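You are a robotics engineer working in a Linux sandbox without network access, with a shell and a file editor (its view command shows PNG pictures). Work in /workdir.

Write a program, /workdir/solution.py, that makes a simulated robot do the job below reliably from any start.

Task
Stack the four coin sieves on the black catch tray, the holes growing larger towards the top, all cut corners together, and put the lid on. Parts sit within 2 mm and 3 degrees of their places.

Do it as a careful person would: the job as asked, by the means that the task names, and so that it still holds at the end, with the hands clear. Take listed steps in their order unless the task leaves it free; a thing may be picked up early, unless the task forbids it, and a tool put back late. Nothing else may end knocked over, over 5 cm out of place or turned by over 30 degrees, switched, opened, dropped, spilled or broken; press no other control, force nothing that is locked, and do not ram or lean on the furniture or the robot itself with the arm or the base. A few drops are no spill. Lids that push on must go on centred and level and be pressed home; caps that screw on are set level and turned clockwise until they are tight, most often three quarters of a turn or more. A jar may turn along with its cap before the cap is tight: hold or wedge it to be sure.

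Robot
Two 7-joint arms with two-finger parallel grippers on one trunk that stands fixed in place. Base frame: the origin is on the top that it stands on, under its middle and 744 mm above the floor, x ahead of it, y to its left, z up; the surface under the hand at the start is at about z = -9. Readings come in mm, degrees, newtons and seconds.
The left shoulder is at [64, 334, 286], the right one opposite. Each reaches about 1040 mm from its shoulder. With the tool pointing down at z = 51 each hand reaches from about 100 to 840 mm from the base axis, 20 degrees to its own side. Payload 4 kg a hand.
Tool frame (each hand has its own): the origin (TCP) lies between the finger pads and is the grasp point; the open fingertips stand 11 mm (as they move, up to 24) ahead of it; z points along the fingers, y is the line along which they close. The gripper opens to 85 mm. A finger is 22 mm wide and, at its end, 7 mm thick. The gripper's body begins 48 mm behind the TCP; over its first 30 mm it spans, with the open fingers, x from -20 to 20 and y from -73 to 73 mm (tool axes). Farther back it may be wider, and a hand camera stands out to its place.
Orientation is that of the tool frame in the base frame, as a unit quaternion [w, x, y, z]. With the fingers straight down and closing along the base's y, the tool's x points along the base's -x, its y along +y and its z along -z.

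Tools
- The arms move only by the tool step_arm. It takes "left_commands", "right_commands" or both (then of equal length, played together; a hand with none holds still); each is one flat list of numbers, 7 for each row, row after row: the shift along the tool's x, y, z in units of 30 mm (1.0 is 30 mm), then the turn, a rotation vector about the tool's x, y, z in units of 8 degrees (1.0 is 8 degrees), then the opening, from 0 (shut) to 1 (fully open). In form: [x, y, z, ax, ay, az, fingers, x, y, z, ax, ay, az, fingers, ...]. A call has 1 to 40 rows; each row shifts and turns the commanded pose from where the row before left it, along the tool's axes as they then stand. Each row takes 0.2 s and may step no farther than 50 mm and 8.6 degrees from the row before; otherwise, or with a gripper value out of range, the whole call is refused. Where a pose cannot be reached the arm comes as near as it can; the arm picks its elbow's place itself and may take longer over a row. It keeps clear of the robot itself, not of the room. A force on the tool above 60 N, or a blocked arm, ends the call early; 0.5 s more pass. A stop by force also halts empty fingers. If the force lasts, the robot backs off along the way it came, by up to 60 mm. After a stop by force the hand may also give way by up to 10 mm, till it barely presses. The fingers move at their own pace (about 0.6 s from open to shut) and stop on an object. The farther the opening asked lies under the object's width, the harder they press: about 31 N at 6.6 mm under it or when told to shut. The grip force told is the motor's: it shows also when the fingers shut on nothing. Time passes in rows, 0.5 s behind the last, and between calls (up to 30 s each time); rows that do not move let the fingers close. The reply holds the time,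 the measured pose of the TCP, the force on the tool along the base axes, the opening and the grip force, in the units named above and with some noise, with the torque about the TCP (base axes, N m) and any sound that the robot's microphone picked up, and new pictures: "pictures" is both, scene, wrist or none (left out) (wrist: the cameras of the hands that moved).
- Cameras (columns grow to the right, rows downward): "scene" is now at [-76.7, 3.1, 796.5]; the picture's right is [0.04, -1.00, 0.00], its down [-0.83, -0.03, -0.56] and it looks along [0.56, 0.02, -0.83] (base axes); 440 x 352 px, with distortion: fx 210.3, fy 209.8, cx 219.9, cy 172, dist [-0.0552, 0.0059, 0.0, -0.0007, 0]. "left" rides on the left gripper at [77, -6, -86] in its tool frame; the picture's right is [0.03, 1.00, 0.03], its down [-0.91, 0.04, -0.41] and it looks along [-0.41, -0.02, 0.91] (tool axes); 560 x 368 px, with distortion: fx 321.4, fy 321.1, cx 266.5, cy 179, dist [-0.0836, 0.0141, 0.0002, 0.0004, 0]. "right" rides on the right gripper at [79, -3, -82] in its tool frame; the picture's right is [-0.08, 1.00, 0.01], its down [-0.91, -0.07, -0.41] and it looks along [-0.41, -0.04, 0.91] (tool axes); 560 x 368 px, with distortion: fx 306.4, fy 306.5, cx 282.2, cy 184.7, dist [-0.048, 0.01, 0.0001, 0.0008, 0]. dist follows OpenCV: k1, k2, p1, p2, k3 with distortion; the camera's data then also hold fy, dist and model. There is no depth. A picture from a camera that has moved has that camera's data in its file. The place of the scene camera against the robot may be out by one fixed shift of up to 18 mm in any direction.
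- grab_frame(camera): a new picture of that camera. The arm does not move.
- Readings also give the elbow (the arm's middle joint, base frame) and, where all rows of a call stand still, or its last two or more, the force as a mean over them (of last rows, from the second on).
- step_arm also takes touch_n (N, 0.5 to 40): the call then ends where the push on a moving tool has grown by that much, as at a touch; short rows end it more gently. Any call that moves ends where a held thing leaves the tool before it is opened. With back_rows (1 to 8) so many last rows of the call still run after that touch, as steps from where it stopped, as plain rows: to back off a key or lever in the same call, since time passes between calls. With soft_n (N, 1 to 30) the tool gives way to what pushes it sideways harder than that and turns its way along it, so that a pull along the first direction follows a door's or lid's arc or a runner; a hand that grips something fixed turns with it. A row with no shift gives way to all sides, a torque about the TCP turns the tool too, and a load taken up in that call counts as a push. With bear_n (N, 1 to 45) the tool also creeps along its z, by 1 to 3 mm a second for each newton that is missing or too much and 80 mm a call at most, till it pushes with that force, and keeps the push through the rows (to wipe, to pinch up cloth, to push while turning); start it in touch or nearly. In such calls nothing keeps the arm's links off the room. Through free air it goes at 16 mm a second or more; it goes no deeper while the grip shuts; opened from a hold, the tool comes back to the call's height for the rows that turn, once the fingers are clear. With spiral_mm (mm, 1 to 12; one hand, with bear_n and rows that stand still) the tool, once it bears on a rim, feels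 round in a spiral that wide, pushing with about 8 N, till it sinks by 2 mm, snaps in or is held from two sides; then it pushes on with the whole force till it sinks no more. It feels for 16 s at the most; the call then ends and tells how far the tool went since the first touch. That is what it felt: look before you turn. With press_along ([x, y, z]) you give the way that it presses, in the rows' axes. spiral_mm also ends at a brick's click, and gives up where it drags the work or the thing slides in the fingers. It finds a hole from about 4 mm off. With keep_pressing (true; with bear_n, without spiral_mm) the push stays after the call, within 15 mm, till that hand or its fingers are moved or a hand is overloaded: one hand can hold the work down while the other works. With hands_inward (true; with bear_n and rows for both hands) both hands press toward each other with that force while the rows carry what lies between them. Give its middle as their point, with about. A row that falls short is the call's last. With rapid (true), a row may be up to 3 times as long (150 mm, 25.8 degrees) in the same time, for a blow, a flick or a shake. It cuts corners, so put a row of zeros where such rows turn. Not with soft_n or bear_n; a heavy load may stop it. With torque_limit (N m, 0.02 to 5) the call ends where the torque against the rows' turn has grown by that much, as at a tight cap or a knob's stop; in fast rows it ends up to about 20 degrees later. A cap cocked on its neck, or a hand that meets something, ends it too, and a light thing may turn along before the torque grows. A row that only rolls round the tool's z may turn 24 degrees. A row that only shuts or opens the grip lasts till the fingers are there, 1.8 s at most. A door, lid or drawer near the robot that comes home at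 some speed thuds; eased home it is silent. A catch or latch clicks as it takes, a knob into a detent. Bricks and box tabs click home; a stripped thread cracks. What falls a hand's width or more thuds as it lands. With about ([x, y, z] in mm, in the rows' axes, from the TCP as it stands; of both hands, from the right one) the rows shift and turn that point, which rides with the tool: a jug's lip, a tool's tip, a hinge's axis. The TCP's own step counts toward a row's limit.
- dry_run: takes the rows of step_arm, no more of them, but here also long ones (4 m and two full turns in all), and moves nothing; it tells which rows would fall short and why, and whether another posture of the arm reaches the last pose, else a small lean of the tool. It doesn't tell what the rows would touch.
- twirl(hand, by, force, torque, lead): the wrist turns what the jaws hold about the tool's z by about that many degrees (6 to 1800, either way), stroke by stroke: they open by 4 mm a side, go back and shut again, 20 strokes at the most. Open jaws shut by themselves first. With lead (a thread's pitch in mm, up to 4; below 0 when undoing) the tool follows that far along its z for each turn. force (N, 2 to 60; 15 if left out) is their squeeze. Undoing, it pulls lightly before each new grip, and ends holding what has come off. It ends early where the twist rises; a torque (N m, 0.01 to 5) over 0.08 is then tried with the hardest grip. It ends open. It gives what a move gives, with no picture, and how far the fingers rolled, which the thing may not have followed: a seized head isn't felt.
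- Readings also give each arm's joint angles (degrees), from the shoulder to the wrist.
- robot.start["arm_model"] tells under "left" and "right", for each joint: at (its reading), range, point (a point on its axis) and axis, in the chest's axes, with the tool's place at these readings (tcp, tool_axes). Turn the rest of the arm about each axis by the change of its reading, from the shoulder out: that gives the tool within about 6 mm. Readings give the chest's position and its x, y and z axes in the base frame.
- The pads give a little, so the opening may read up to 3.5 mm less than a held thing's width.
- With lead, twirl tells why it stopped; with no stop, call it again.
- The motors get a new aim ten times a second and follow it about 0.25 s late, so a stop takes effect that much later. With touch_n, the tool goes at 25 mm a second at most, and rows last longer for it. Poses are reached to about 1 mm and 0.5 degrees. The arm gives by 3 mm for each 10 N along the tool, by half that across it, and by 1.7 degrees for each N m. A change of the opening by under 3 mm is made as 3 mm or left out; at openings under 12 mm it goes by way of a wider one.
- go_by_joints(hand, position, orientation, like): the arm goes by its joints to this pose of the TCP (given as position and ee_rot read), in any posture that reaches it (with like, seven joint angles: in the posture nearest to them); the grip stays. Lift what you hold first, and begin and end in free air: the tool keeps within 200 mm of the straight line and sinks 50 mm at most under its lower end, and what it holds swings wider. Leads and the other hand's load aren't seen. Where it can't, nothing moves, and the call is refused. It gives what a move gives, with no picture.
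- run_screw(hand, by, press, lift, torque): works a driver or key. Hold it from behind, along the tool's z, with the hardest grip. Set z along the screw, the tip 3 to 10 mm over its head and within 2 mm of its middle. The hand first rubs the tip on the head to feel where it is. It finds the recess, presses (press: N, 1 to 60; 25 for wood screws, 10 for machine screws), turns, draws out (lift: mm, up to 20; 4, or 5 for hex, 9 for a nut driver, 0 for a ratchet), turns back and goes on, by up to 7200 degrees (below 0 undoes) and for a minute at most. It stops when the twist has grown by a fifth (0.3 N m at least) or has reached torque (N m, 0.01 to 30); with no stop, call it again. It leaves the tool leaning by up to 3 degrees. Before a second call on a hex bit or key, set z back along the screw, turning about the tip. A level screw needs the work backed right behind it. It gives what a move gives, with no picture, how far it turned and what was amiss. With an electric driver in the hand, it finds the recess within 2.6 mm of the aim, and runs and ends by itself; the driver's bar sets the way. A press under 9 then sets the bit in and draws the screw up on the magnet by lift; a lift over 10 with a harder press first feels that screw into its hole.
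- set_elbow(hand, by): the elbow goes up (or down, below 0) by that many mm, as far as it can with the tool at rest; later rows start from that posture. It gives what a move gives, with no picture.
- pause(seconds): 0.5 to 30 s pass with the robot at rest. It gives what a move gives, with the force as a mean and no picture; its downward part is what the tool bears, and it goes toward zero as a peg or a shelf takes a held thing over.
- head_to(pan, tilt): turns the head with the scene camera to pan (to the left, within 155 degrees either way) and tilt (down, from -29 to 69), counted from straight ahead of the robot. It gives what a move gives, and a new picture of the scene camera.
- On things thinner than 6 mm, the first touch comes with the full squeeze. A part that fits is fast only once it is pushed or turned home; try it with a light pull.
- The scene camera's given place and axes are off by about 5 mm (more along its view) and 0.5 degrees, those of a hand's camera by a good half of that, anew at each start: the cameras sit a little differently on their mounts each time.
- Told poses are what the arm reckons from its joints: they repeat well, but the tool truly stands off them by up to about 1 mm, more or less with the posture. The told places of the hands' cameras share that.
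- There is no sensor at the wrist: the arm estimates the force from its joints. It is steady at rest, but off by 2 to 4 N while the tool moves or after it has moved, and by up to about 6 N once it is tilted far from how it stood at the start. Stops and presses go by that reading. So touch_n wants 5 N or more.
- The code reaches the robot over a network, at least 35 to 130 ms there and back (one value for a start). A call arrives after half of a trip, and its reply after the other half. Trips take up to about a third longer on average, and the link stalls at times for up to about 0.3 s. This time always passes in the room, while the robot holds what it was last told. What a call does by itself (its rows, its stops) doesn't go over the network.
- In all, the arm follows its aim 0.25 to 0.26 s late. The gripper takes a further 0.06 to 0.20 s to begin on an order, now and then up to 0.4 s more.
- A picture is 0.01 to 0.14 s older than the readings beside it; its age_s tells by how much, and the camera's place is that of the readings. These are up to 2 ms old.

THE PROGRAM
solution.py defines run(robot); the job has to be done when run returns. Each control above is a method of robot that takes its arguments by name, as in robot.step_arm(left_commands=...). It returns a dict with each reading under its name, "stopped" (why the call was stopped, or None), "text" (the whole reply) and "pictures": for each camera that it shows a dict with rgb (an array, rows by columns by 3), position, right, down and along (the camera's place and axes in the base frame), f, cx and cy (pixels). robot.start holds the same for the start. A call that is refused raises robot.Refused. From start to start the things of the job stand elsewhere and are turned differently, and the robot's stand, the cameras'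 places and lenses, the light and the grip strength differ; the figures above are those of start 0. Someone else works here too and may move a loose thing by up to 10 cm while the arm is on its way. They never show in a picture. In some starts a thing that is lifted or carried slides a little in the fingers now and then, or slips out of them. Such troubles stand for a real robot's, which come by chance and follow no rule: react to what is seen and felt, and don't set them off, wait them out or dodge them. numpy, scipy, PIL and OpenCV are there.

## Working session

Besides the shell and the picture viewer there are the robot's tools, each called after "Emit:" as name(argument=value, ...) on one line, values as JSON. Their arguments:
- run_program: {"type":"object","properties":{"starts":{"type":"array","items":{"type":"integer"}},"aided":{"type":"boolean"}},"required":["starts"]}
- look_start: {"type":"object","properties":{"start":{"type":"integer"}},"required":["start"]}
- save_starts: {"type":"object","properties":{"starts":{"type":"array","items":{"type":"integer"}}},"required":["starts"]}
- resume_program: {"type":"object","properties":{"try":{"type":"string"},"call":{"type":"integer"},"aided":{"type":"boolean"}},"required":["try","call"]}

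Start 0 reads:
time_s: 0.0
left_position: [475.0, 332.1, 272.2]
left_ee_rot: [0.0, 0.0, 1.0, -0.002]
left_force: [0.0, 0.0, 0.0]
left_ft_torque: [0.0, 0.0, 0.0]
left_gripper_width: 85.1
left_finger_force: 0.0
left_joint angles: [44.4, 25.4, 66.0, 95.0, -24.0, 75.5, -154.2]
left_elbow: [198.9, 207.1, 662.9]
right_position: [450.3, -94.0, 281.0]
right_ee_rot: [0.0, 0.0, 1.0, 0.0]
right_force: [0.0, 0.0, 0.0]
right_ft_torque: [0.0, 0.0, 0.0]
right_gripper_width: 85.1
right_finger_force: 0.0
right_joint angles: [11.8, 24.2, -29.0, 83.9, 11.9, 74.9, 138.3]
right_elbow: [228.1, -301.1, 671.2]
chest position: [0.0, -0.0, 285.8]
chest axes: [[1.0, 0.0003, 0.0], [-0.0003, 1.0, 0.0], [0.0, 0.0, 1.0]]
head pan, tilt: [2.2, 55.8]
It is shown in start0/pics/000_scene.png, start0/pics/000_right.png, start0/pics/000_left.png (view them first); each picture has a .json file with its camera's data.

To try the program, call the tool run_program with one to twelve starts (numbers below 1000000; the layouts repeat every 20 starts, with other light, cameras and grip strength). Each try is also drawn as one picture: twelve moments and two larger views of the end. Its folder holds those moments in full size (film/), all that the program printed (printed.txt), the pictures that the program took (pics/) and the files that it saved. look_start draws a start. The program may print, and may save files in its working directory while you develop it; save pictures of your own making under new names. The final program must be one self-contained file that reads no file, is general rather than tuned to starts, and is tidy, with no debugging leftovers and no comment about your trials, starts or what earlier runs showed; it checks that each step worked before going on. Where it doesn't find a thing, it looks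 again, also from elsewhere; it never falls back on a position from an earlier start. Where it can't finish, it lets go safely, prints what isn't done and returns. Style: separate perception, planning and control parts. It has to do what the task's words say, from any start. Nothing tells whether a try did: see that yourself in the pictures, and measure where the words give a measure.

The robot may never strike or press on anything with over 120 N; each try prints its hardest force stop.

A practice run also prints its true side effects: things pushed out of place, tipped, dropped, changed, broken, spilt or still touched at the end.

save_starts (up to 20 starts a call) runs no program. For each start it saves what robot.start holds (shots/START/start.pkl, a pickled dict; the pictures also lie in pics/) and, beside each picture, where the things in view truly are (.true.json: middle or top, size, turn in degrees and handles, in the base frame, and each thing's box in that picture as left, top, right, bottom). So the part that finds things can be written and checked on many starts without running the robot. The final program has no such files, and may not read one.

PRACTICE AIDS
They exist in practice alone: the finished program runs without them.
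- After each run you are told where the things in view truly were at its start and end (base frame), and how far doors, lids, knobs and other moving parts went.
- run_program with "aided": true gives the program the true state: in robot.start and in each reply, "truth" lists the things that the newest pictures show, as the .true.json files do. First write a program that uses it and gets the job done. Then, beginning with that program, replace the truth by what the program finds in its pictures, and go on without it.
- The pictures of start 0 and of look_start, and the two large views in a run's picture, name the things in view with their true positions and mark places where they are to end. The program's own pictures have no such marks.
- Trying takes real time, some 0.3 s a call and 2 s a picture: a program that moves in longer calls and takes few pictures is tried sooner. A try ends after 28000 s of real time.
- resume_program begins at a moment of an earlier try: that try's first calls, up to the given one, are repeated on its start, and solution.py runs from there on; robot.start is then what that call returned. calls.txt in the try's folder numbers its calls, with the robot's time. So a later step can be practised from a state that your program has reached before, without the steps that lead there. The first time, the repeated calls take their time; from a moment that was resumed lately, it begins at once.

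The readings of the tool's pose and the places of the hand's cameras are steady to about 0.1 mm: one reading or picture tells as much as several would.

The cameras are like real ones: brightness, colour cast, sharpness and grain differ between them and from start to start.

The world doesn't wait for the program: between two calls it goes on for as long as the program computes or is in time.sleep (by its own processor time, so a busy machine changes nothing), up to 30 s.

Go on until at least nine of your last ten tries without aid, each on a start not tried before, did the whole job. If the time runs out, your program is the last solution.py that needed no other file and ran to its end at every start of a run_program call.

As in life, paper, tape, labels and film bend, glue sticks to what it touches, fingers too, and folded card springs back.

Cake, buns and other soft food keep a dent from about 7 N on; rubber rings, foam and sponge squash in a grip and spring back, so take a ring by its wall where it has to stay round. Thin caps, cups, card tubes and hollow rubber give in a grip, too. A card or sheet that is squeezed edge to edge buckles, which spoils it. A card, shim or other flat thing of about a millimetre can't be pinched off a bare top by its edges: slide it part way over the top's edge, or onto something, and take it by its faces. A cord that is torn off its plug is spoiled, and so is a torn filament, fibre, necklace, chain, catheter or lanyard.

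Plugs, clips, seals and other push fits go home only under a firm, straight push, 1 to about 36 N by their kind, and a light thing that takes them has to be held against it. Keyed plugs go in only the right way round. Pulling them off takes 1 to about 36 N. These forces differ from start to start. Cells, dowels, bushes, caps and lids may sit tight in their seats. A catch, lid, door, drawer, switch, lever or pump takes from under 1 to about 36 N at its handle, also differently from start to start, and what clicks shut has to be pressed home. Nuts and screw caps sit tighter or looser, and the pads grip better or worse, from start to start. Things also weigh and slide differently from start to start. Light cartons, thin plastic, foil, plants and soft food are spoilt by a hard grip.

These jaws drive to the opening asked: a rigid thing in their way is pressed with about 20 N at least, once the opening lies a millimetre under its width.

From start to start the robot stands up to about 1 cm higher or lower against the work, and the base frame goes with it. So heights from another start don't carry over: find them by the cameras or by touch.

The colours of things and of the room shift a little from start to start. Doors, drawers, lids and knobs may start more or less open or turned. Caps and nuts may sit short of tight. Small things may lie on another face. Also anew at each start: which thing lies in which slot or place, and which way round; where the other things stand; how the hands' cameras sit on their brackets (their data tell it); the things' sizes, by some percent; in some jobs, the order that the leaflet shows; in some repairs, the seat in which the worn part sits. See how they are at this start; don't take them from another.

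```bash
cd /workdir; ls -laR . | head -50; for f in start0/pics/*.json; do echo $f; cat $f; echo; done; nproc; python3 -V; python3 -c "import cv2,scipy,numpy;print(cv2.__version__,scipy.__version__,numpy.__version__)"
```

```text
.:
total 16
drwxr-xr-x  4 agent agent 4096 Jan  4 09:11 .
drwxr-xr-x 22 root  root  4096 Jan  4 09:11 ..
drwxr-xr-x  2 agent agent 4096 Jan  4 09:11 pics
drwxr-xr-x  3 agent agent 4096 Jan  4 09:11 start0

./pics:
total 8
drwxr-xr-x 2 agent agent 4096 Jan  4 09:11 .
drwxr-xr-x 4 agent agent 4096 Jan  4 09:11 ..

./start0:
total 12
drwxr-xr-x 3 agent agent 4096 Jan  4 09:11 .
drwxr-xr-x 4 agent agent 4096 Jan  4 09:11 ..
drwxr-xr-x 2 agent agent 4096 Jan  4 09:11 pics

./start0/pics:
total 852
drwxr-xr-x 2 agent agent   4096 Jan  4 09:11 .
drwxr-xr-x 3 agent agent   4096 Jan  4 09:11 ..
-rw-r--r-- 1 agent agent    275 Jan  1  1970 000_left.json
-rw-r--r-- 1 agent agent 263007 Jan  1  1970 000_left.png
-rw-r--r-- 1 agent agent    271 Jan  1  1970 000_right.json
-rw-r--r-- 1 agent agent 312987 Jan  1  1970 000_right.png
-rw-r--r-- 1 agent agent    269 Jan  1  1970 000_scene.json
-rw-r--r-- 1 agent agent 267601 Jan  1  1970 000_scene.png
start0/pics/000_left.json
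{"position": [397.5, 327.5, 358.4], "right": [-0.0255, 0.9991, -0.0342], "down": [0.9116, 0.0373, 0.4094], "along": [0.4103, -0.0208, -0.9117], "f": 321.4, "cx": 266.5, "cy": 179.0, "fy": 321.1, "dist": [-0.0836, 0.0141, 0.0002, 0.0004, 0], "model": "radial", "age_s": 0.035}
start0/pics/000_right.json
{"position": [370.5, -98.7, 364.2], "right": [0.0834, 0.9965, -0.0074], "down": [0.9111, -0.0731, 0.4055], "along": [0.4035, -0.0406, -0.9141], "f": 306.4, "cx": 282.2, "cy": 184.7, "fy": 306.5, "dist": [-0.048, 0.01, 0.0001, 0.0008, 0], "model": "radial", "age_s": 0.03}
start0/pics/000_scene.json
{"position": [-76.7, 3.1, 796.5], "right": [0.0386, -0.9993, 0.0], "down": [-0.8266, -0.0319, -0.5619], "along": [0.5615, 0.0217, -0.8272], "f": 210.3, "cx": 219.9, "cy": 172.0, "fy": 209.8, "dist": [-0.0552, 0.0059, 0.0, -0.0007, 0], "model": "radial", "age_s": 0.017}
2
Python 3.13.15
4.12.0 1.16.1 2.3.5
```

View /workdir/start0/pics/000_scene.png

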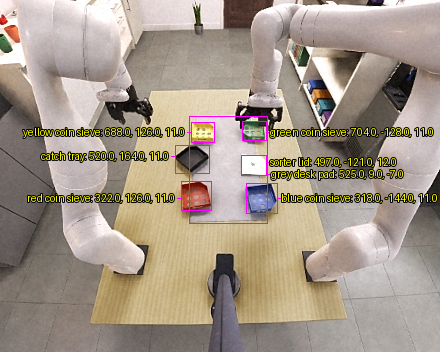

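View /workdir/start0/pics/000_right.png

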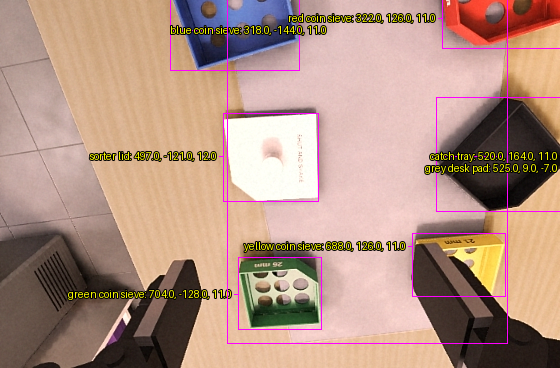

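View /workdir/start0/pics/000_left.png

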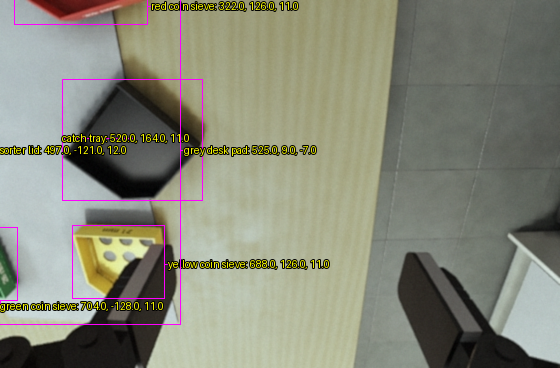

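Emit:
save_starts(starts=[0,1,2,3,4,5,6,7,8,9,10,11,12,13,14,15,16,17,18,19])

```text
shots/0: start.pkl, pics/000_scene.true.json, pics/000_right.true.json, pics/000_left.true.json
shots/1: start.pkl, pics/000_scene.true.json, pics/000_right.true.json, pics/000_left.true.json
shots/2: start.pkl, pics/000_scene.true.json, pics/000_right.true.json, pics/000_left.true.json
shots/3: start.pkl, pics/000_scene.true.json, pics/000_right.true.json, pics/000_left.true.json
shots/4: start.pkl, pics/000_scene.true.json, pics/000_right.true.json, pics/000_left.true.json
shots/5: start.pkl, pics/000_scene.true.json, pics/000_right.true.json, pics/000_left.true.json
shots/6: start.pkl, pics/000_scene.true.json, pics/000_right.true.json, pics/000_left.true.json
shots/7: start.pkl, pics/000_scene.true.json, pics/000_right.true.json, pics/000_left.true.json
shots/8: start.pkl, pics/000_scene.true.json, pics/000_right.true.json, pics/000_left.true.json
shots/9: start.pkl, pics/000_scene.true.json, pics/000_right.true.json, pics/000_left.true.json
shots/10: start.pkl, pics/000_scene.true.json, pics/000_right.true.json, pics/000_left.true.json
shots/11: start.pkl, pics/000_scene.true.json, pics/000_right.true.json, pics/000_left.true.json
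shots/12: start.pkl, pics/000_scene.true.json, pics/000_right.true.json, pics/000_left.true.json
shots/13: start.pkl, pics/000_scene.true.json, pics/000_right.true.json, pics/000_left.true.json
shots/14: start.pkl, pics/000_scene.true.json, pics/000_right.true.json, pics/000_left.true.json
shots/15: start.pkl, pics/000_scene.true.json, pics/000_right.true.json, pics/000_left.true.json
shots/16: start.pkl, pics/000_scene.true.json, pics/000_right.true.json, pics/000_left.true.json
shots/17: start.pkl, pics/000_scene.true.json, pics/000_right.true.json, pics/000_left.true.json
shots/18: start.pkl, pics/000_scene.true.json, pics/000_right.true.json, pics/000_left.true.json
shots/19: start.pkl, pics/000_scene.true.json, pics/000_right.true.json, pics/000_left.true.json
```

```bash
cd /workdir; ls shots/0/pics; cat shots/0/pics/000_scene.true.json; echo; cat shots/0/pics/000_right.true.json; python3 -c "
import pickle
d=pickle.load(open('shots/0/start.pkl','rb'))
for k,v in d.items():
    if k=='pictures':
        for c,p in v.items():
            print(c,{a:(b.shape if a=='rgb' else b) for a,b in p.items()})
    else: print(k,repr(v))
"
```

```text
000_left.json
000_left.png
000_left.true.json
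000_right.json
000_right.png
000_right.true.json
000_scene.json
000_scene.png
000_scene.true.json
{"time_s": 0.0, "things": [{"name": "catch tray", "centre": [520.0, 164.0, 11.0], "size": [110.0, 110.0, 32.0], "yaw": 47.0, "tilt": 5, "foot_top_z": [-12.0, 33.0], "box": [175, 145, 209, 173]}, {"name": "blue coin sieve", "centre": [318.0, -144.0, 11.0], "size": [110.0, 110.0, 32.0], "yaw": -80.0, "tilt": 0, "foot_top_z": [-5.0, 27.0], "box": [246, 183, 277, 213]}, {"name": "yellow coin sieve", "centre": [688.0, 126.0, 11.0], "size": [110.0, 110.0, 32.0], "yaw": 1.0, "tilt": 0, "foot_top_z": [-5.0, 27.0], "box": [191, 122, 214, 142]}, {"name": "red coin sieve", "centre": [322.0, 126.0, 11.0], "size": [110.0, 110.0, 32.0], "yaw": 13.0, "tilt": 0, "foot_top_z": [-5.0, 27.0], "box": [181, 181, 211, 210]}, {"name": "green coin sieve", "centre": [704.0, -128.0, 11.0], "size": [110.0, 110.0, 32.0], "yaw": -179.0, "tilt": 0, "foot_top_z": [-5.0, 27.0], "box": [242, 121, 266, 140]}, {"name": "sorter lid", "centre": [497.0, -121.0, 12.0], "size": [110.0, 110.0, 34.0], "yaw": -1.0, "tilt": 0, "foot_top_z": [-5.0, 29.0], "box": [241, 155, 266, 175]}, {"name": "grey desk pad", "centre": [525.0, 9.0, -7.0], "size": [611.0, 307.0, 4.0], "yaw": -176.0, "tilt": 0, "foot_top_z": [-9.0, -5.0], "box": [189, 116, 267, 223]}]}
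{"time_s": 0.0, "things": [{"name": "catch tray", "centre": [520.0, 164.0, 11.0], "size": [110.0, 110.0, 32.0], "yaw": 47.0, "tilt": 5, "foot_top_z": [-12.0, 33.0], "box": [436, 97, 570, 211]}, {"name": "blue coin sieve", "centre": [318.0, -144.0, 11.0], "size": [110.0, 110.0, 32.0], "yaw": -80.0, "tilt": 0, "foot_top_z": [-5.0, 27.0], "box": [170, -8, 299, 70]}, {"name": "yellow coin sieve", "centre": [688.0, 126.0, 11.0], "size": [110.0, 110.0, 32.0], "yaw": 1.0, "tilt": 0, "foot_top_z": [-5.0, 27.0], "box": [412, 233, 505, 296]}, {"name": "red coin sieve", "centre": [322.0, 126.0, 11.0], "size": [110.0, 110.0, 32.0], "yaw": 13.0, "tilt": 0, "foot_top_z": [-5.0, 27.0], "box": [442, -6, 568, 48]}, {"name": "green coin sieve", "centre": [704.0, -128.0, 11.0], "size": [110.0, 110.0, 32.0], "yaw": -179.0, "tilt": 0, "foot_top_z": [-5.0, 27.0], "box": [238, 257, 321, 329]}, {"name": "sorter lid", "centre": [497.0, -121.0, 12.0], "size": [110.0, 110.0, 34.0], "yaw": -1.0, "tilt": 0, "foot_top_z": [-5.0, 29.0], "box": [223, 113, 318, 201]}, {"name": "grey desk pad", "centre": [525.0, 9.0, -7.0], "size": [611.0, 307.0, 4.0], "yaw": -176.0, "tilt": 0, "foot_top_z": [-9.0, -5.0], "box": [227, -8, 507, 343]}]}stopped None
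text 'time_s: 0.0\nleft_position: [475.0, 332.1, 272.2]\nleft_ee_rot: [0.0, 0.0, 1.0, -0.002]\nleft_force: [0.0, 0.0, 0.0]\nleft_ft_torque: [0.0, 0.0, 0.0]\nleft_gripper_width: 85.1\nleft_finger_force: 0.0\nleft_joint angles: [44.4, 25.4, 66.0, 95.0, -24.0, 75.5, -154.2]\nleft_elbow: [198.9, 207.1, 662.9]\nright_position: [450.3, -94.0, 281.0]\nright_ee_rot: [0.0, 0.0, 1.0, 0.0]\nright_force: [0.0, 0.0, 0.0]\nright_ft_torque: [0.0, 0.0, 0.0]\nright_gripper_width: 85.1\nright_finger_force: 0.0\nright_joint angles: [11.8, 24.2, -29.0, 83.9, 11.9, 74.9, 138.3]\nright_elbow: [228.1, -301.1, 671.2]\nchest position: [0.0, -0.0, 285.8]\nchest axes: [[1.0, 0.0003, 0.0], [-0.0003, 1.0, 0.0], [0.0, 0.0, 1.0]]\nhead pan, tilt: [2.2, 55.8]'
time_s 0.0
left_position [475.0, 332.1, 272.2]
left_ee_rot [0.0, 0.0, 1.0, -0.002]
left_force [0.0, 0.0, 0.0]
left_ft_torque [0.0, 0.0, 0.0]
left_gripper_width 85.1
left_finger_force 0.0
left_joint angles [44.4, 25.4, 66.0, 95.0, -24.0, 75.5, -154.2]
left_elbow [198.9, 207.1, 662.9]
right_position [450.3, -94.0, 281.0]
right_ee_rot [0.0, 0.0, 1.0, 0.0]
right_force [0.0, 0.0, 0.0]
right_ft_torque [0.0, 0.0, 0.0]
right_gripper_width 85.1
right_finger_force 0.0
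right_joint angles [11.8, 24.2, -29.0, 83.9, 11.9, 74.9, 138.3]
right_elbow [228.1, -301.1, 671.2]
chest position [0.0, -0.0, 285.8]
chest axes [[1.0, 0.0003, 0.0], [-0.0003, 1.0, 0.0], [0.0, 0.0, 1.0]]
head pan, tilt [2.2, 55.8]
scene {'position': array([-76.7,   3.1, 796.5]), 'right': array([ 0.0386, -0.9993,  0.    ]), 'down': array([-0.8266, -0.0319, -0.5619]), 'along': array([ 0.5615,  0.0217, -0.8272]), 'f': 210.3, 'cx': 219.9, 'cy': 172.0, 'fy': 209.8, 'dist': array([-0.0552,  0.0059,  0.    , -0.0007,  0.    ]), 'model': 'radial', 'age_s': 0.017, 'rgb': (352, 440, 3)}
right {'position': array([370.5, -98.7, 364.2]), 'right': array([ 0.0834,  0.9965, -0.0074]), 'down': array([ 0.9111, -0.0731,  0.4055]), 'along': array([ 0.4035, -0.0406, -0.9141]), 'f': 306.4, 'cx': 282.2, 'cy': 184.7, 'fy': 306.5, 'dist': array([-0.048 ,  0.01  ,  0.0001,  0.0008,  0.    ]), 'model': 'radial', 'age_s': 0.03, 'rgb': (368, 560, 3)}
left {'position': array([397.5, 327.5, 358.4]), 'right': array([-0.0255,  0.9991, -0.0342]), 'down': array([0.9116, 0.0373, 0.4094]), 'along': array([ 0.4103, -0.0208, -0.9117]), 'f': 321.4, 'cx': 266.5, 'cy': 179.0, 'fy': 321.1, 'dist': array([-0.0836,  0.0141,  0.0002,  0.0004,  0.    ]), 'model': 'radial', 'age_s': 0.035, 'rgb': (368, 560, 3)}
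arm_model {'left': {'at': [44.4, 25.4, 66.04, 94.97, -24.04, 75.51, -154.18], 'range': [[-175.0, 175.0], [-126.0, 126.0], [-175.0, 175.0], [2.0, 145.0], [-175.0, 175.0], [-117.0, 117.0], [-175.0, 175.0]], 'point': [[60.0, 330.0, -128.3], [63.8, 333.8, 0.0], [132.7, 275.2, 190.1], [199.1, 206.6, 377.6], [382.7, 288.7, 322.6], [475.1, 333.1, 296.0], [475.2, 332.4, 128.5]], 'axis': [[0.0, 0.0, -1.0], [0.6997, 0.7144, 0.0], [0.3065, -0.3002, 0.9033], [-0.3055, 0.8678, 0.392], [0.8716, 0.4206, -0.2518], [-0.4352, 0.9003, -0.0025], [-0.0004, -0.003, -1.0]], 'slides': [False, False, False, False, False, False, False], 'tcp': [475.1, 332.0, -13.5], 'tool_axes': [[-1.0, 0.0004, 0.0004], [0.0004, 1.0, -0.003], [-0.0004, -0.003, -1.0]]}, 'right': {'at': [11.76, 24.23, -29.02, 83.88, 11.92, 74.92, 138.29], 'range': [[-175.0, 175.0], [-126.0, 126.0], [-175.0, 175.0], [2.0, 145.0], [-175.0, 175.0], [-117.0, 117.0], [-175.0, 175.0]], 'point': [[60.0, -330.0, -128.3], [61.1, -335.3, 0.0], [146.9, -323.9, 191.9], [227.5, -301.4, 385.0], [373.9, -162.6, 332.2], [450.1, -94.3, 304.7], [450.1, -94.2, 137.2]], 'axis': [[0.0, 0.0, 1.0], [-0.2038, 0.979, 0.0], [-0.4017, -0.0836, -0.9119], [-0.6114, 0.7659, 0.1991], [-0.7207, -0.6428, 0.2595], [-0.6657, 0.7462, -0.0003], [-0.0007, -0.0001, 1.0]], 'slides': [False, False, False, False, False, False, False], 'tcp': [450.2, -94.2, -4.8], 'tool_axes': [[-1.0, -0.0004, -0.0007], [-0.0004, 1.0, 0.0001], [0.0007, 0.0001, -1.0]]}}
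```

```bash
cd /workdir; mkdir -p tmp; python3 -c "
import pickle,cv2,numpy as np,json
ims=[]
for s in range(20):
    d=pickle.load(open(f'shots/{s}/start.pkl','rb'))
    im=d['pictures']['scene']['rgb']
    ims.append(cv2.resize(im[70:270,110:330],None,fx=1.8,fy=1.8,interpolation=cv2.INTER_CUBIC))
    cv2.putText(ims[-1],str(s),(5,20),0,0.7,(255,0,0),2)
g=np.vstack([np.hstack(ims[i*5:i*5+5]) for i in range(4)])
cv2.imwrite('tmp/all.png',g[:,:,::-1])
"
```

```text
(no output)
```

View /workdir/tmp/all.png

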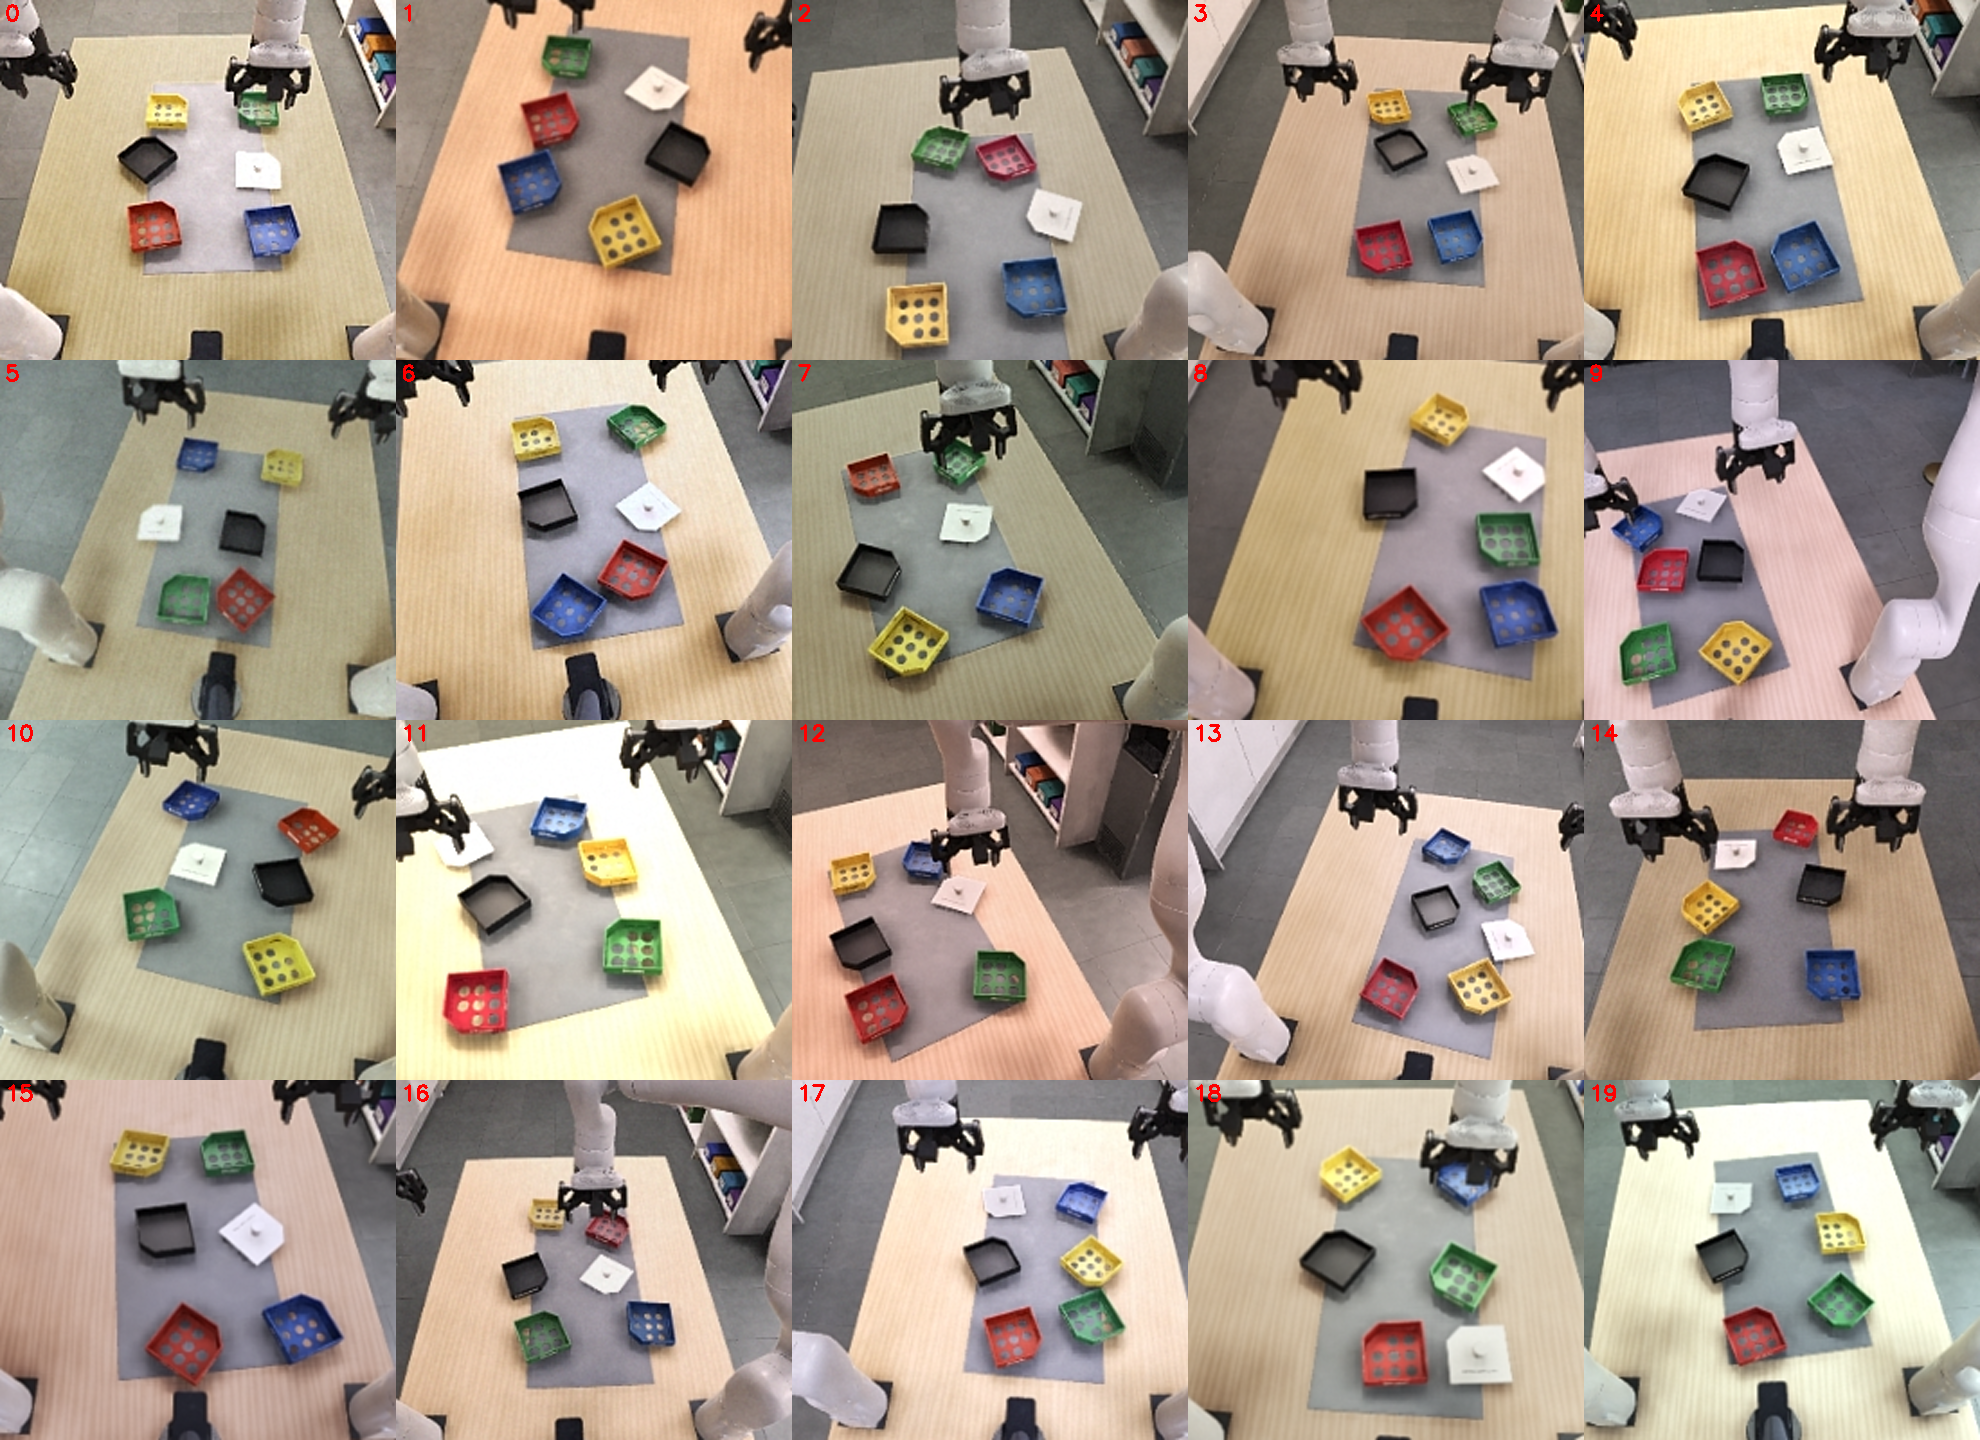

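```bash
cd /workdir; python3 -c "
import pickle,json
for s in range(20):
    d=pickle.load(open(f'shots/{s}/start.pkl','rb'))
    t={}
    for c in ['scene','left','right']:
        for x in json.load(open(f'shots/{s}/pics/000_{c}.true.json'))['things']: t[x['name']]=x
    print(s,d['left_position'],d['right_position'],d['head pan, tilt'],d['chest position'],[ (round(p['f']),p['rgb'].shape[:2]) for p in d['pictures'].values()], d['pictures']['scene']['position'])
    for n,x in t.items(): print('    %-18s'%n,[int(v) for v in x['centre']],[int(v) for v in x['size']],int(x['yaw']),x['tilt'],x['foot_top_z'], {k:v for k,v in x.items() if k not in ('name','centre','size','yaw','tilt','foot_top_z','box')} or '')
"
```

```text
0 [475.0, 332.1, 272.2] [450.3, -94.0, 281.0] [2.2, 55.8] [0.0, -0.0, 285.8] [(210, (352, 440)), (306, (368, 560)), (321, (368, 560))] [-76.7   3.1 796.5]
    catch tray         [520, 164, 11] [110, 110, 32] 47 5 [-12.0, 33.0] 
    blue coin sieve    [318, -144, 11] [110, 110, 32] -80 0 [-5.0, 27.0] 
    yellow coin sieve  [688, 126, 11] [110, 110, 32] 1 0 [-5.0, 27.0] 
    red coin sieve     [322, 126, 11] [110, 110, 32] 13 0 [-5.0, 27.0] 
    green coin sieve   [704, -128, 11] [110, 110, 32] -179 0 [-5.0, 27.0] 
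    sorter lid         [497, -121, 12] [110, 110, 34] -1 0 [-5.0, 29.0] 
    grey desk pad      [525, 9, -7] [611, 307, 4] -176 0 [-9.0, -5.0] 
1 [440.7, 132.8, 346.8] [485.9, -243.8, 254.9] [6.1, 58.8] [0.2, -0.1, 285.7] [(257, (352, 440)), (351, (368, 560)), (343, (368, 560))] [-81.4   8.5 792.3]
    catch tray         [467, -115, 12] [108, 108, 32] -26 0 [-4.0, 28.0] 
    blue coin sieve    [366, 178, 12] [108, 108, 32] -63 0 [-4.0, 28.0] 
    yellow coin sieve  [278, -7, 12] [108, 108, 32] 118 0 [-4.0, 28.0] 
    red coin sieve     [524, 164, 12] [108, 108, 32] -65 0 [-4.0, 28.0] 
    green coin sieve   [715, 159, 12] [108, 108, 32] 178 0 [-4.0, 28.0] 
    sorter lid         [643, -61, 13] [108, 108, 34] -123 0 [-4.0, 30.0] 
    grey desk pad      [530, 34, -6] [625, 309, 4] -3 0 [-8.0, -4.0] 
2 [491.6, 232.4, 307.4] [437.5, -141.5, 306.6] [-15.7, 52.8] [-0.0, -0.1, 285.8] [(230, (352, 440)), (333, (368, 560)), (314, (368, 560))] [-75.9 -23.6 801.1]
    catch tray         [450, 52, 9] [113, 113, 33] -16 4 [-11.0, 30.0] 
    blue coin sieve    [238, -181, 10] [113, 113, 33] 171 0 [-6.0, 27.0] 
    yellow coin sieve  [244, 53, 10] [113, 113, 33] 170 0 [-6.0, 27.0] 
    red coin sieve     [582, -224, 10] [113, 113, 33] -171 0 [-6.0, 27.0] 
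    green coin sieve   [665, -77, 10] [113, 113, 33] 55 0 [-6.0, 27.0] 
    sorter lid         [400, -285, 11] [113, 113, 35] 145 3 [-10.0, 32.0] 
    grey desk pad      [403, -110, -8] [604, 314, 4] 168 0 [-10.0, -6.0] 
3 [498.8, 216.1, 258.0] [441.6, -128.7, 329.2] [7.1, 56.3] [-0.2, -0.2, 285.9] [(205, (352, 440)), (373, (368, 560)), (337, (368, 560))] [-77.9  10.1 795.9]
    catch tray         [583, 56, 13] [109, 109, 32] 36 0 [-3.0, 29.0] 
    blue coin sieve    [328, -102, 13] [109, 109, 32] -70 0 [-3.0, 29.0] 
    yellow coin sieve  [738, 109, 13] [109, 109, 32] -161 0 [-3.0, 29.0] 
    red coin sieve     [280, 66, 13] [109, 109, 32] -160 0 [-3.0, 29.0] 
    green coin sieve   [726, -142, 13] [109, 109, 32] 26 0 [-3.0, 29.0] 
    sorter lid         [528, -142, 14] [109, 109, 34] 23 0 [-3.0, 31.0] 
    grey desk pad      [529, -3, -5] [631, 315, 4] -178 0 [-7.0, -3.0] 
4 [464.7, 281.6, 320.4] [433.3, -153.1, 295.2] [-1.2, 59.0] [-0.1, -0.1, 285.8] [(226, (352, 440)), (315, (368, 560)), (333, (368, 560))] [-81.2  -1.6 792. ]
    catch tray         [392, 108, 19] [112, 112, 33] 68 0 [2.0, 35.0] 
    blue coin sieve    [213, -71, 19] [112, 112, 33] 112 0 [2.0, 35.0] 
    yellow coin sieve  [610, 154, 19] [112, 112, 33] 115 0 [2.0, 35.0] 
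    red coin sieve     [182, 71, 19] [112, 112, 33] 17 0 [2.0, 35.0] 
    green coin sieve   [645, -53, 19] [112, 112, 33] -83 0 [2.0, 35.0] 
    sorter lid         [479, -90, 20] [112, 112, 35] 104 0 [2.0, 37.0] 
    grey desk pad      [415, 3, 0] [614, 320, 4] -174 0 [-1.0, 2.0] 
5 [427.3, 169.6, 348.8] [499.7, -213.8, 305.0] [9.0, 58.8] [-0.1, -0.1, 285.8] [(189, (352, 440)), (312, (368, 560)), (304, (368, 560))] [-81.7  12.3 792.3]
    catch tray         [410, -15, 14] [113, 113, 33] -2 0 [-3.0, 31.0] 
    blue coin sieve    [668, 151, 14] [113, 113, 33] -92 0 [-3.0, 31.0] 
    yellow coin sieve  [667, -110, 14] [113, 113, 33] 87 4 [-7.0, 35.0] 
    red coin sieve     [224, -30, 14] [113, 113, 33] 145 0 [-3.0, 31.0] 
    green coin sieve   [203, 106, 14] [113, 113, 33] 93 0 [-3.0, 31.0] 
    sorter lid         [413, 214, 15] [113, 113, 35] 96 4 [-7.0, 36.0] 
    grey desk pad      [424, 51, -4] [602, 320, 4] 0 0 [-6.0, -3.0] 
6 [439.3, 135.4, 350.3] [507.9, -303.9, 249.1] [-13.5, 64.2] [-0.0, 0.2, 285.6] [(224, (352, 440)), (364, (368, 560)), (306, (368, 560))] [-91.  -16.7 785.2]
    catch tray         [445, 10, 16] [109, 109, 32] -171 0 [0.0, 32.0] 
    blue coin sieve    [192, 6, 16] [109, 109, 32] -137 0 [0.0, 32.0] 
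    yellow coin sieve  [658, 6, 16] [109, 109, 32] 2 0 [0.0, 32.0] 
    red coin sieve     [239, -140, 16] [109, 109, 32] -133 0 [0.0, 32.0] 
    green coin sieve   [639, -252, 16] [109, 109, 32] 26 3 [-4.0, 35.0] 
    sorter lid         [393, -215, 17] [109, 109, 34] -153 0 [0.0, 34.0] 
    grey desk pad      [436, -81, -2] [631, 310, 4] 176 0 [-4.0, 0.0] 
7 [524.7, 342.7, 262.5] [446.5, -108.1, 310.0] [-15.3, 56.4] [-0.1, 0.1, 285.6] [(242, (352, 440)), (280, (368, 560)), (346, (368, 560))] [-80.3 -21.7 795.8]
    catch tray         [478, 122, 13] [109, 109, 32] -32 0 [-3.0, 29.0] 
    blue coin sieve    [344, -150, 13] [109, 109, 32] 55 0 [-3.0, 29.0] 
    yellow coin sieve  [291, 69, 13] [109, 109, 32] -136 0 [-3.0, 29.0] 
    red coin sieve     [765, 91, 13] [109, 109, 32] -172 0 [-3.0, 29.0] 
    green coin sieve   [761, -123, 13] [109, 109, 32] 125 0 [-3.0, 29.0] 
    sorter lid         [562, -106, 14] [109, 109, 34] -112 0 [-3.0, 31.0] 
    grey desk pad      [549, -12, -5] [596, 323, 4] -175 0 [-6.0, -3.0] 
8 [418.4, 191.7, 343.1] [499.4, -216.5, 302.8] [5.5, 59.5] [-0.2, -0.0, 285.9] [(250, (352, 440)), (331, (368, 560)), (314, (368, 560))] [-82.1   7.4 791.5]
    catch tray         [513, 96, 15] [114, 114, 33] -84 4 [-5.0, 36.0] 
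    blue coin sieve    [263, -167, 17] [114, 114, 33] 16 0 [0.0, 33.0] 
    yellow coin sieve  [750, -2, 17] [114, 114, 33] -32 0 [0.0, 33.0] 
    red coin sieve     [214, 37, 17] [114, 114, 33] -136 0 [0.0, 33.0] 
    green coin sieve   [419, -150, 17] [114, 114, 33] -173 0 [0.0, 33.0] 
    sorter lid         [604, -182, 18] [114, 114, 35] -45 0 [0.0, 35.0] 
    grey desk pad      [455, -65, -2] [596, 327, 4] 174 0 [-4.0, 0.0] 
9 [448.4, 101.7, 280.9] [416.4, -195.2, 323.3] [-19.9, 52.8] [0.0, -0.0, 285.9] [(200, (352, 440)), (357, (368, 560)), (364, (368, 560))] [-77.8 -29.7 801.1]
    catch tray         [477, -115, 14] [116, 116, 34] -23 0 [-3.0, 31.0] 
    blue coin sieve    [666, 71, 14] [116, 116, 34] -55 0 [-3.0, 31.0] 
    yellow coin sieve  [230, -76, 14] [116, 116, 34] 33 0 [-3.0, 31.0] 
    red coin sieve     [499, 37, 14] [116, 116, 34] 69 0 [-3.0, 31.0] 
    green coin sieve   [289, 115, 14] [116, 116, 34] 87 0 [-3.0, 31.0] 
    sorter lid         [708, -118, 15] [116, 116, 36] 48 0 [-3.0, 33.0] 
    grey desk pad      [469, -39, -4] [612, 312, 4] -3 0 [-6.0, -3.0] 
10 [438.4, 137.5, 341.8] [483.9, -246.4, 275.3] [11.5, 57.8] [0.0, -0.1, 285.7] [(220, (352, 440)), (290, (368, 560)), (342, (368, 560))] [-81.1  16.1 793.7]
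    catch tray         [491, -111, 14] [114, 114, 33] -158 0 [-3.0, 31.0] 
    blue coin sieve    [718, 153, 14] [114, 114, 33] -112 3 [-7.0, 34.0] 
    yellow coin sieve  [281, -114, 14] [114, 114, 33] 28 0 [-3.0, 31.0] 
    red coin sieve     [682, -169, 14] [114, 114, 33] 48 3 [-7.0, 34.0] 
    green coin sieve   [347, 178, 14] [114, 114, 33] 21 3 [-7.0, 34.0] 
    sorter lid         [520, 98, 15] [114, 114, 35] 83 0 [-3.0, 33.0] 
    grey desk pad      [510, 5, -4] [607, 312, 4] -4 0 [-6.0, -3.0] 
11 [427.7, 168.2, 278.4] [496.9, -221.9, 308.4] [-9.2, 56.4] [-0.0, 0.0, 285.8] [(246, (352, 440)), (364, (368, 560)), (355, (368, 560))] [-78.4 -13.3 795.8]
    catch tray         [509, 112, 14] [114, 114, 33] 32 0 [-3.0, 31.0] 
    blue coin sieve    [729, -58, 14] [114, 114, 33] -113 0 [-3.0, 31.0] 
    yellow coin sieve  [575, -149, 13] [114, 114, 33] -177 4 [-7.0, 34.0] 
    red coin sieve     [282, 155, 13] [114, 114, 33] 174 3 [-7.0, 33.0] 
    green coin sieve   [351, -160, 14] [114, 114, 33] 78 0 [-3.0, 31.0] 
    sorter lid         [690, 182, 14] [114, 114, 35] -157 3 [-7.0, 36.0] 
    grey desk pad      [529, 7, -5] [591, 305, 4] -175 0 [-7.0, -3.0] 
12 [455.8, 296.1, 320.6] [438.8, -135.4, 269.4] [-14.6, 52.2] [0.2, 0.2, 285.9] [(213, (352, 440)), (325, (368, 560)), (343, (368, 560))] [-74.7 -22.2 802.1]
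    catch tray         [485, 142, 18] [116, 116, 34] -163 0 [1.0, 35.0] 
    blue coin sieve    [736, -57, 18] [116, 116, 34] 154 0 [1.0, 35.0] 
    yellow coin sieve  [739, 149, 18] [116, 116, 34] -86 0 [1.0, 35.0] 
    red coin sieve     [308, 112, 18] [116, 116, 34] -76 0 [1.0, 35.0] 
    green coin sieve   [317, -168, 18] [116, 116, 34] -17 0 [1.0, 35.0] 
    sorter lid         [597, -130, 19] [116, 116, 36] 55 0 [1.0, 37.0] 
    grey desk pad      [522, 9, -1] [614, 320, 4] -168 0 [-3.0, 1.0] 
13 [435.9, 146.7, 315.4] [471.5, -270.8, 299.9] [10.9, 55.7] [0.1, 0.1, 285.8] [(194, (352, 440)), (375, (368, 560)), (314, (368, 560))] [-78.   15.8 796.7]
    catch tray         [478, 6, 14] [110, 110, 32] -60 0 [-2.0, 30.0] 
    blue coin sieve    [707, 3, 14] [110, 110, 32] -117 0 [-2.0, 30.0] 
    yellow coin sieve  [264, -118, 14] [110, 110, 32] -146 0 [-2.0, 30.0] 
    red coin sieve     [228, 83, 14] [110, 110, 32] -19 0 [-2.0, 30.0] 
    green coin sieve   [596, -143, 14] [110, 110, 32] 125 0 [-2.0, 30.0] 
    sorter lid         [418, -187, 15] [110, 110, 34] 22 3 [-6.0, 36.0] 
    grey desk pad      [430, -24, -4] [617, 320, 4] 175 0 [-6.0, -2.0] 
14 [422.7, 182.0, 320.9] [436.7, -145.1, 327.7] [-0.6, 52.1] [-0.0, -0.1, 285.8] [(216, (352, 440)), (353, (368, 560)), (350, (368, 560))] [-71.7  -1.  802.2]
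    catch tray         [612, -97, 18] [112, 112, 33] -104 0 [2.0, 35.0] 
    blue coin sieve    [349, -103, 18] [112, 112, 33] -180 0 [2.0, 35.0] 
    yellow coin sieve  [545, 196, 18] [112, 112, 33] 139 0 [2.0, 35.0] 
    red coin sieve     [841, -38, 18] [112, 112, 33] -22 0 [2.0, 35.0] 
    green coin sieve   [380, 186, 18] [112, 112, 33] 76 0 [2.0, 35.0] 
    sorter lid         [744, 140, 19] [112, 112, 35] -89 0 [2.0, 37.0] 
    grey desk pad      [549, 49, 0] [620, 316, 4] 3 0 [-2.0, 2.0] 
15 [469.8, 273.1, 295.5] [422.7, -181.1, 334.4] [0.6, 63.1] [-0.1, -0.1, 285.8] [(238, (352, 440)), (315, (368, 560)), (348, (368, 560))] [-87.2   0.8 786.7]
    catch tray         [429, 61, 17] [113, 113, 33] -170 0 [0.0, 33.0] 
    blue coin sieve    [220, -209, 15] [113, 113, 33] 25 2 [-4.0, 35.0] 
    yellow coin sieve  [647, 129, 17] [113, 113, 33] -101 0 [0.0, 33.0] 
    red coin sieve     [182, 5, 17] [113, 113, 33] -35 0 [0.0, 33.0] 
    green coin sieve   [653, -72, 17] [113, 113, 33] 100 0 [0.0, 33.0] 
    sorter lid         [435, -133, 18] [113, 113, 35] -46 0 [0.0, 35.0] 
    grey desk pad      [427, 5, -2] [591, 326, 4] -173 0 [-4.0, 0.0] 
16 [433.6, 328.7, 342.3] [454.9, -69.1, 278.6] [-3.6, 53.1] [-0.1, -0.1, 285.9] [(183, (352, 440)), (332, (368, 560)), (309, (368, 560))] [-73.2  -5.5 800.6]
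    catch tray         [487, 110, 19] [115, 115, 34] -72 4 [-2.0, 40.0] 
    blue coin sieve    [313, -220, 20] [115, 115, 34] 176 4 [0.0, 41.0] 
    yellow coin sieve  [737, 51, 21] [115, 115, 34] 173 0 [4.0, 37.0] 
    red coin sieve     [661, -151, 21] [115, 115, 34] -33 0 [4.0, 37.0] 
    green coin sieve   [297, 62, 21] [115, 115, 34] 19 0 [4.0, 37.0] 
    sorter lid         [481, -124, 22] [115, 115, 36] -128 0 [4.0, 39.0] 
    grey desk pad      [477, -61, 2] [627, 309, 4] 179 0 [0.0, 4.0] 
17 [432.2, 157.6, 329.1] [483.2, -248.5, 333.9] [2.8, 58.5] [0.1, -0.0, 285.6] [(202, (352, 440)), (333, (368, 560)), (313, (368, 560))] [-80.6   3.9 792.7]
    catch tray         [437, 86, 16] [113, 113, 33] 28 0 [-1.0, 33.0] 
    blue coin sieve    [649, -159, 16] [113, 113, 33] 64 0 [-1.0, 33.0] 
    yellow coin sieve  [436, -171, 16] [113, 113, 33] -136 0 [-1.0, 33.0] 
    red coin sieve     [228, 19, 16] [113, 113, 33] -70 0 [-1.0, 33.0] 
    green coin sieve   [282, -160, 16] [113, 113, 33] -154 0 [-1.0, 33.0] 
    sorter lid         [647, 68, 17] [113, 113, 35] -170 0 [-1.0, 35.0] 
    grey desk pad      [450, -40, -3] [620, 313, 4] 178 0 [-5.0, -1.0] 
18 [485.2, 244.6, 280.5] [451.1, -90.5, 243.3] [2.9, 57.3] [0.0, -0.0, 285.6] [(254, (352, 440)), (349, (368, 560)), (343, (368, 560))] [-78.7   4.1 794.5]
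    catch tray         [436, 132, 16] [111, 111, 33] 60 0 [-1.0, 32.0] 
    blue coin sieve    [673, -134, 16] [111, 111, 33] 46 0 [-1.0, 32.0] 
    yellow coin sieve  [668, 140, 16] [111, 111, 33] 137 0 [-1.0, 32.0] 
    red coin sieve     [238, 7, 16] [111, 111, 33] 97 0 [-1.0, 32.0] 
    green coin sieve   [407, -117, 16] [111, 111, 33] 151 0 [-1.0, 32.0] 
    sorter lid         [250, -146, 17] [111, 111, 34] 95 0 [-1.0, 34.0] 
    grey desk pad      [439, 0, -2] [614, 307, 4] -180 0 [-4.0, -1.0] 
19 [504.6, 201.2, 258.4] [472.1, -270.7, 295.3] [-2.1, 59.8] [0.2, -0.1, 285.8] [(207, (352, 440)), (303, (368, 560)), (328, (368, 560))] [-82.3  -2.9 791. ]
    catch tray         [405, 106, 16] [108, 108, 32] -64 0 [1.0, 32.0] 
    blue coin sieve    [639, -94, 16] [108, 108, 32] -78 0 [1.0, 32.0] 
    yellow coin sieve  [464, -187, 16] [108, 108, 32] 4 0 [1.0, 32.0] 
    red coin sieve     [199, 35, 16] [108, 108, 32] 20 0 [1.0, 32.0] 
    green coin sieve   [265, -163, 16] [108, 108, 32] -140 0 [1.0, 32.0] 
    sorter lid         [597, 93, 17] [108, 108, 33] -93 0 [1.0, 34.0] 
    grey desk pad      [460, -37, -1] [618, 318, 4] -174 0 [-3.0, 1.0] 
```

```bash
cd /workdir; python3 -c "
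import pickle,cv2,numpy as np,json
ims=[]
for s in [0,2,3,7,9,12]:
    d=pickle.load(open(f'shots/{s}/start.pkl','rb'))
    im=d['pictures']['right']['rgb'].copy()
    ims.append(im)
    cv2.putText(ims[-1],str(s),(5,20),0,0.7,(255,0,0),2)
g=np.vstack([np.hstack(ims[i*3:i*3+3]) for i in range(2)])
cv2.imwrite('tmp/all.png',g[:,:,::-1])
"
```

```text
(no output)
```

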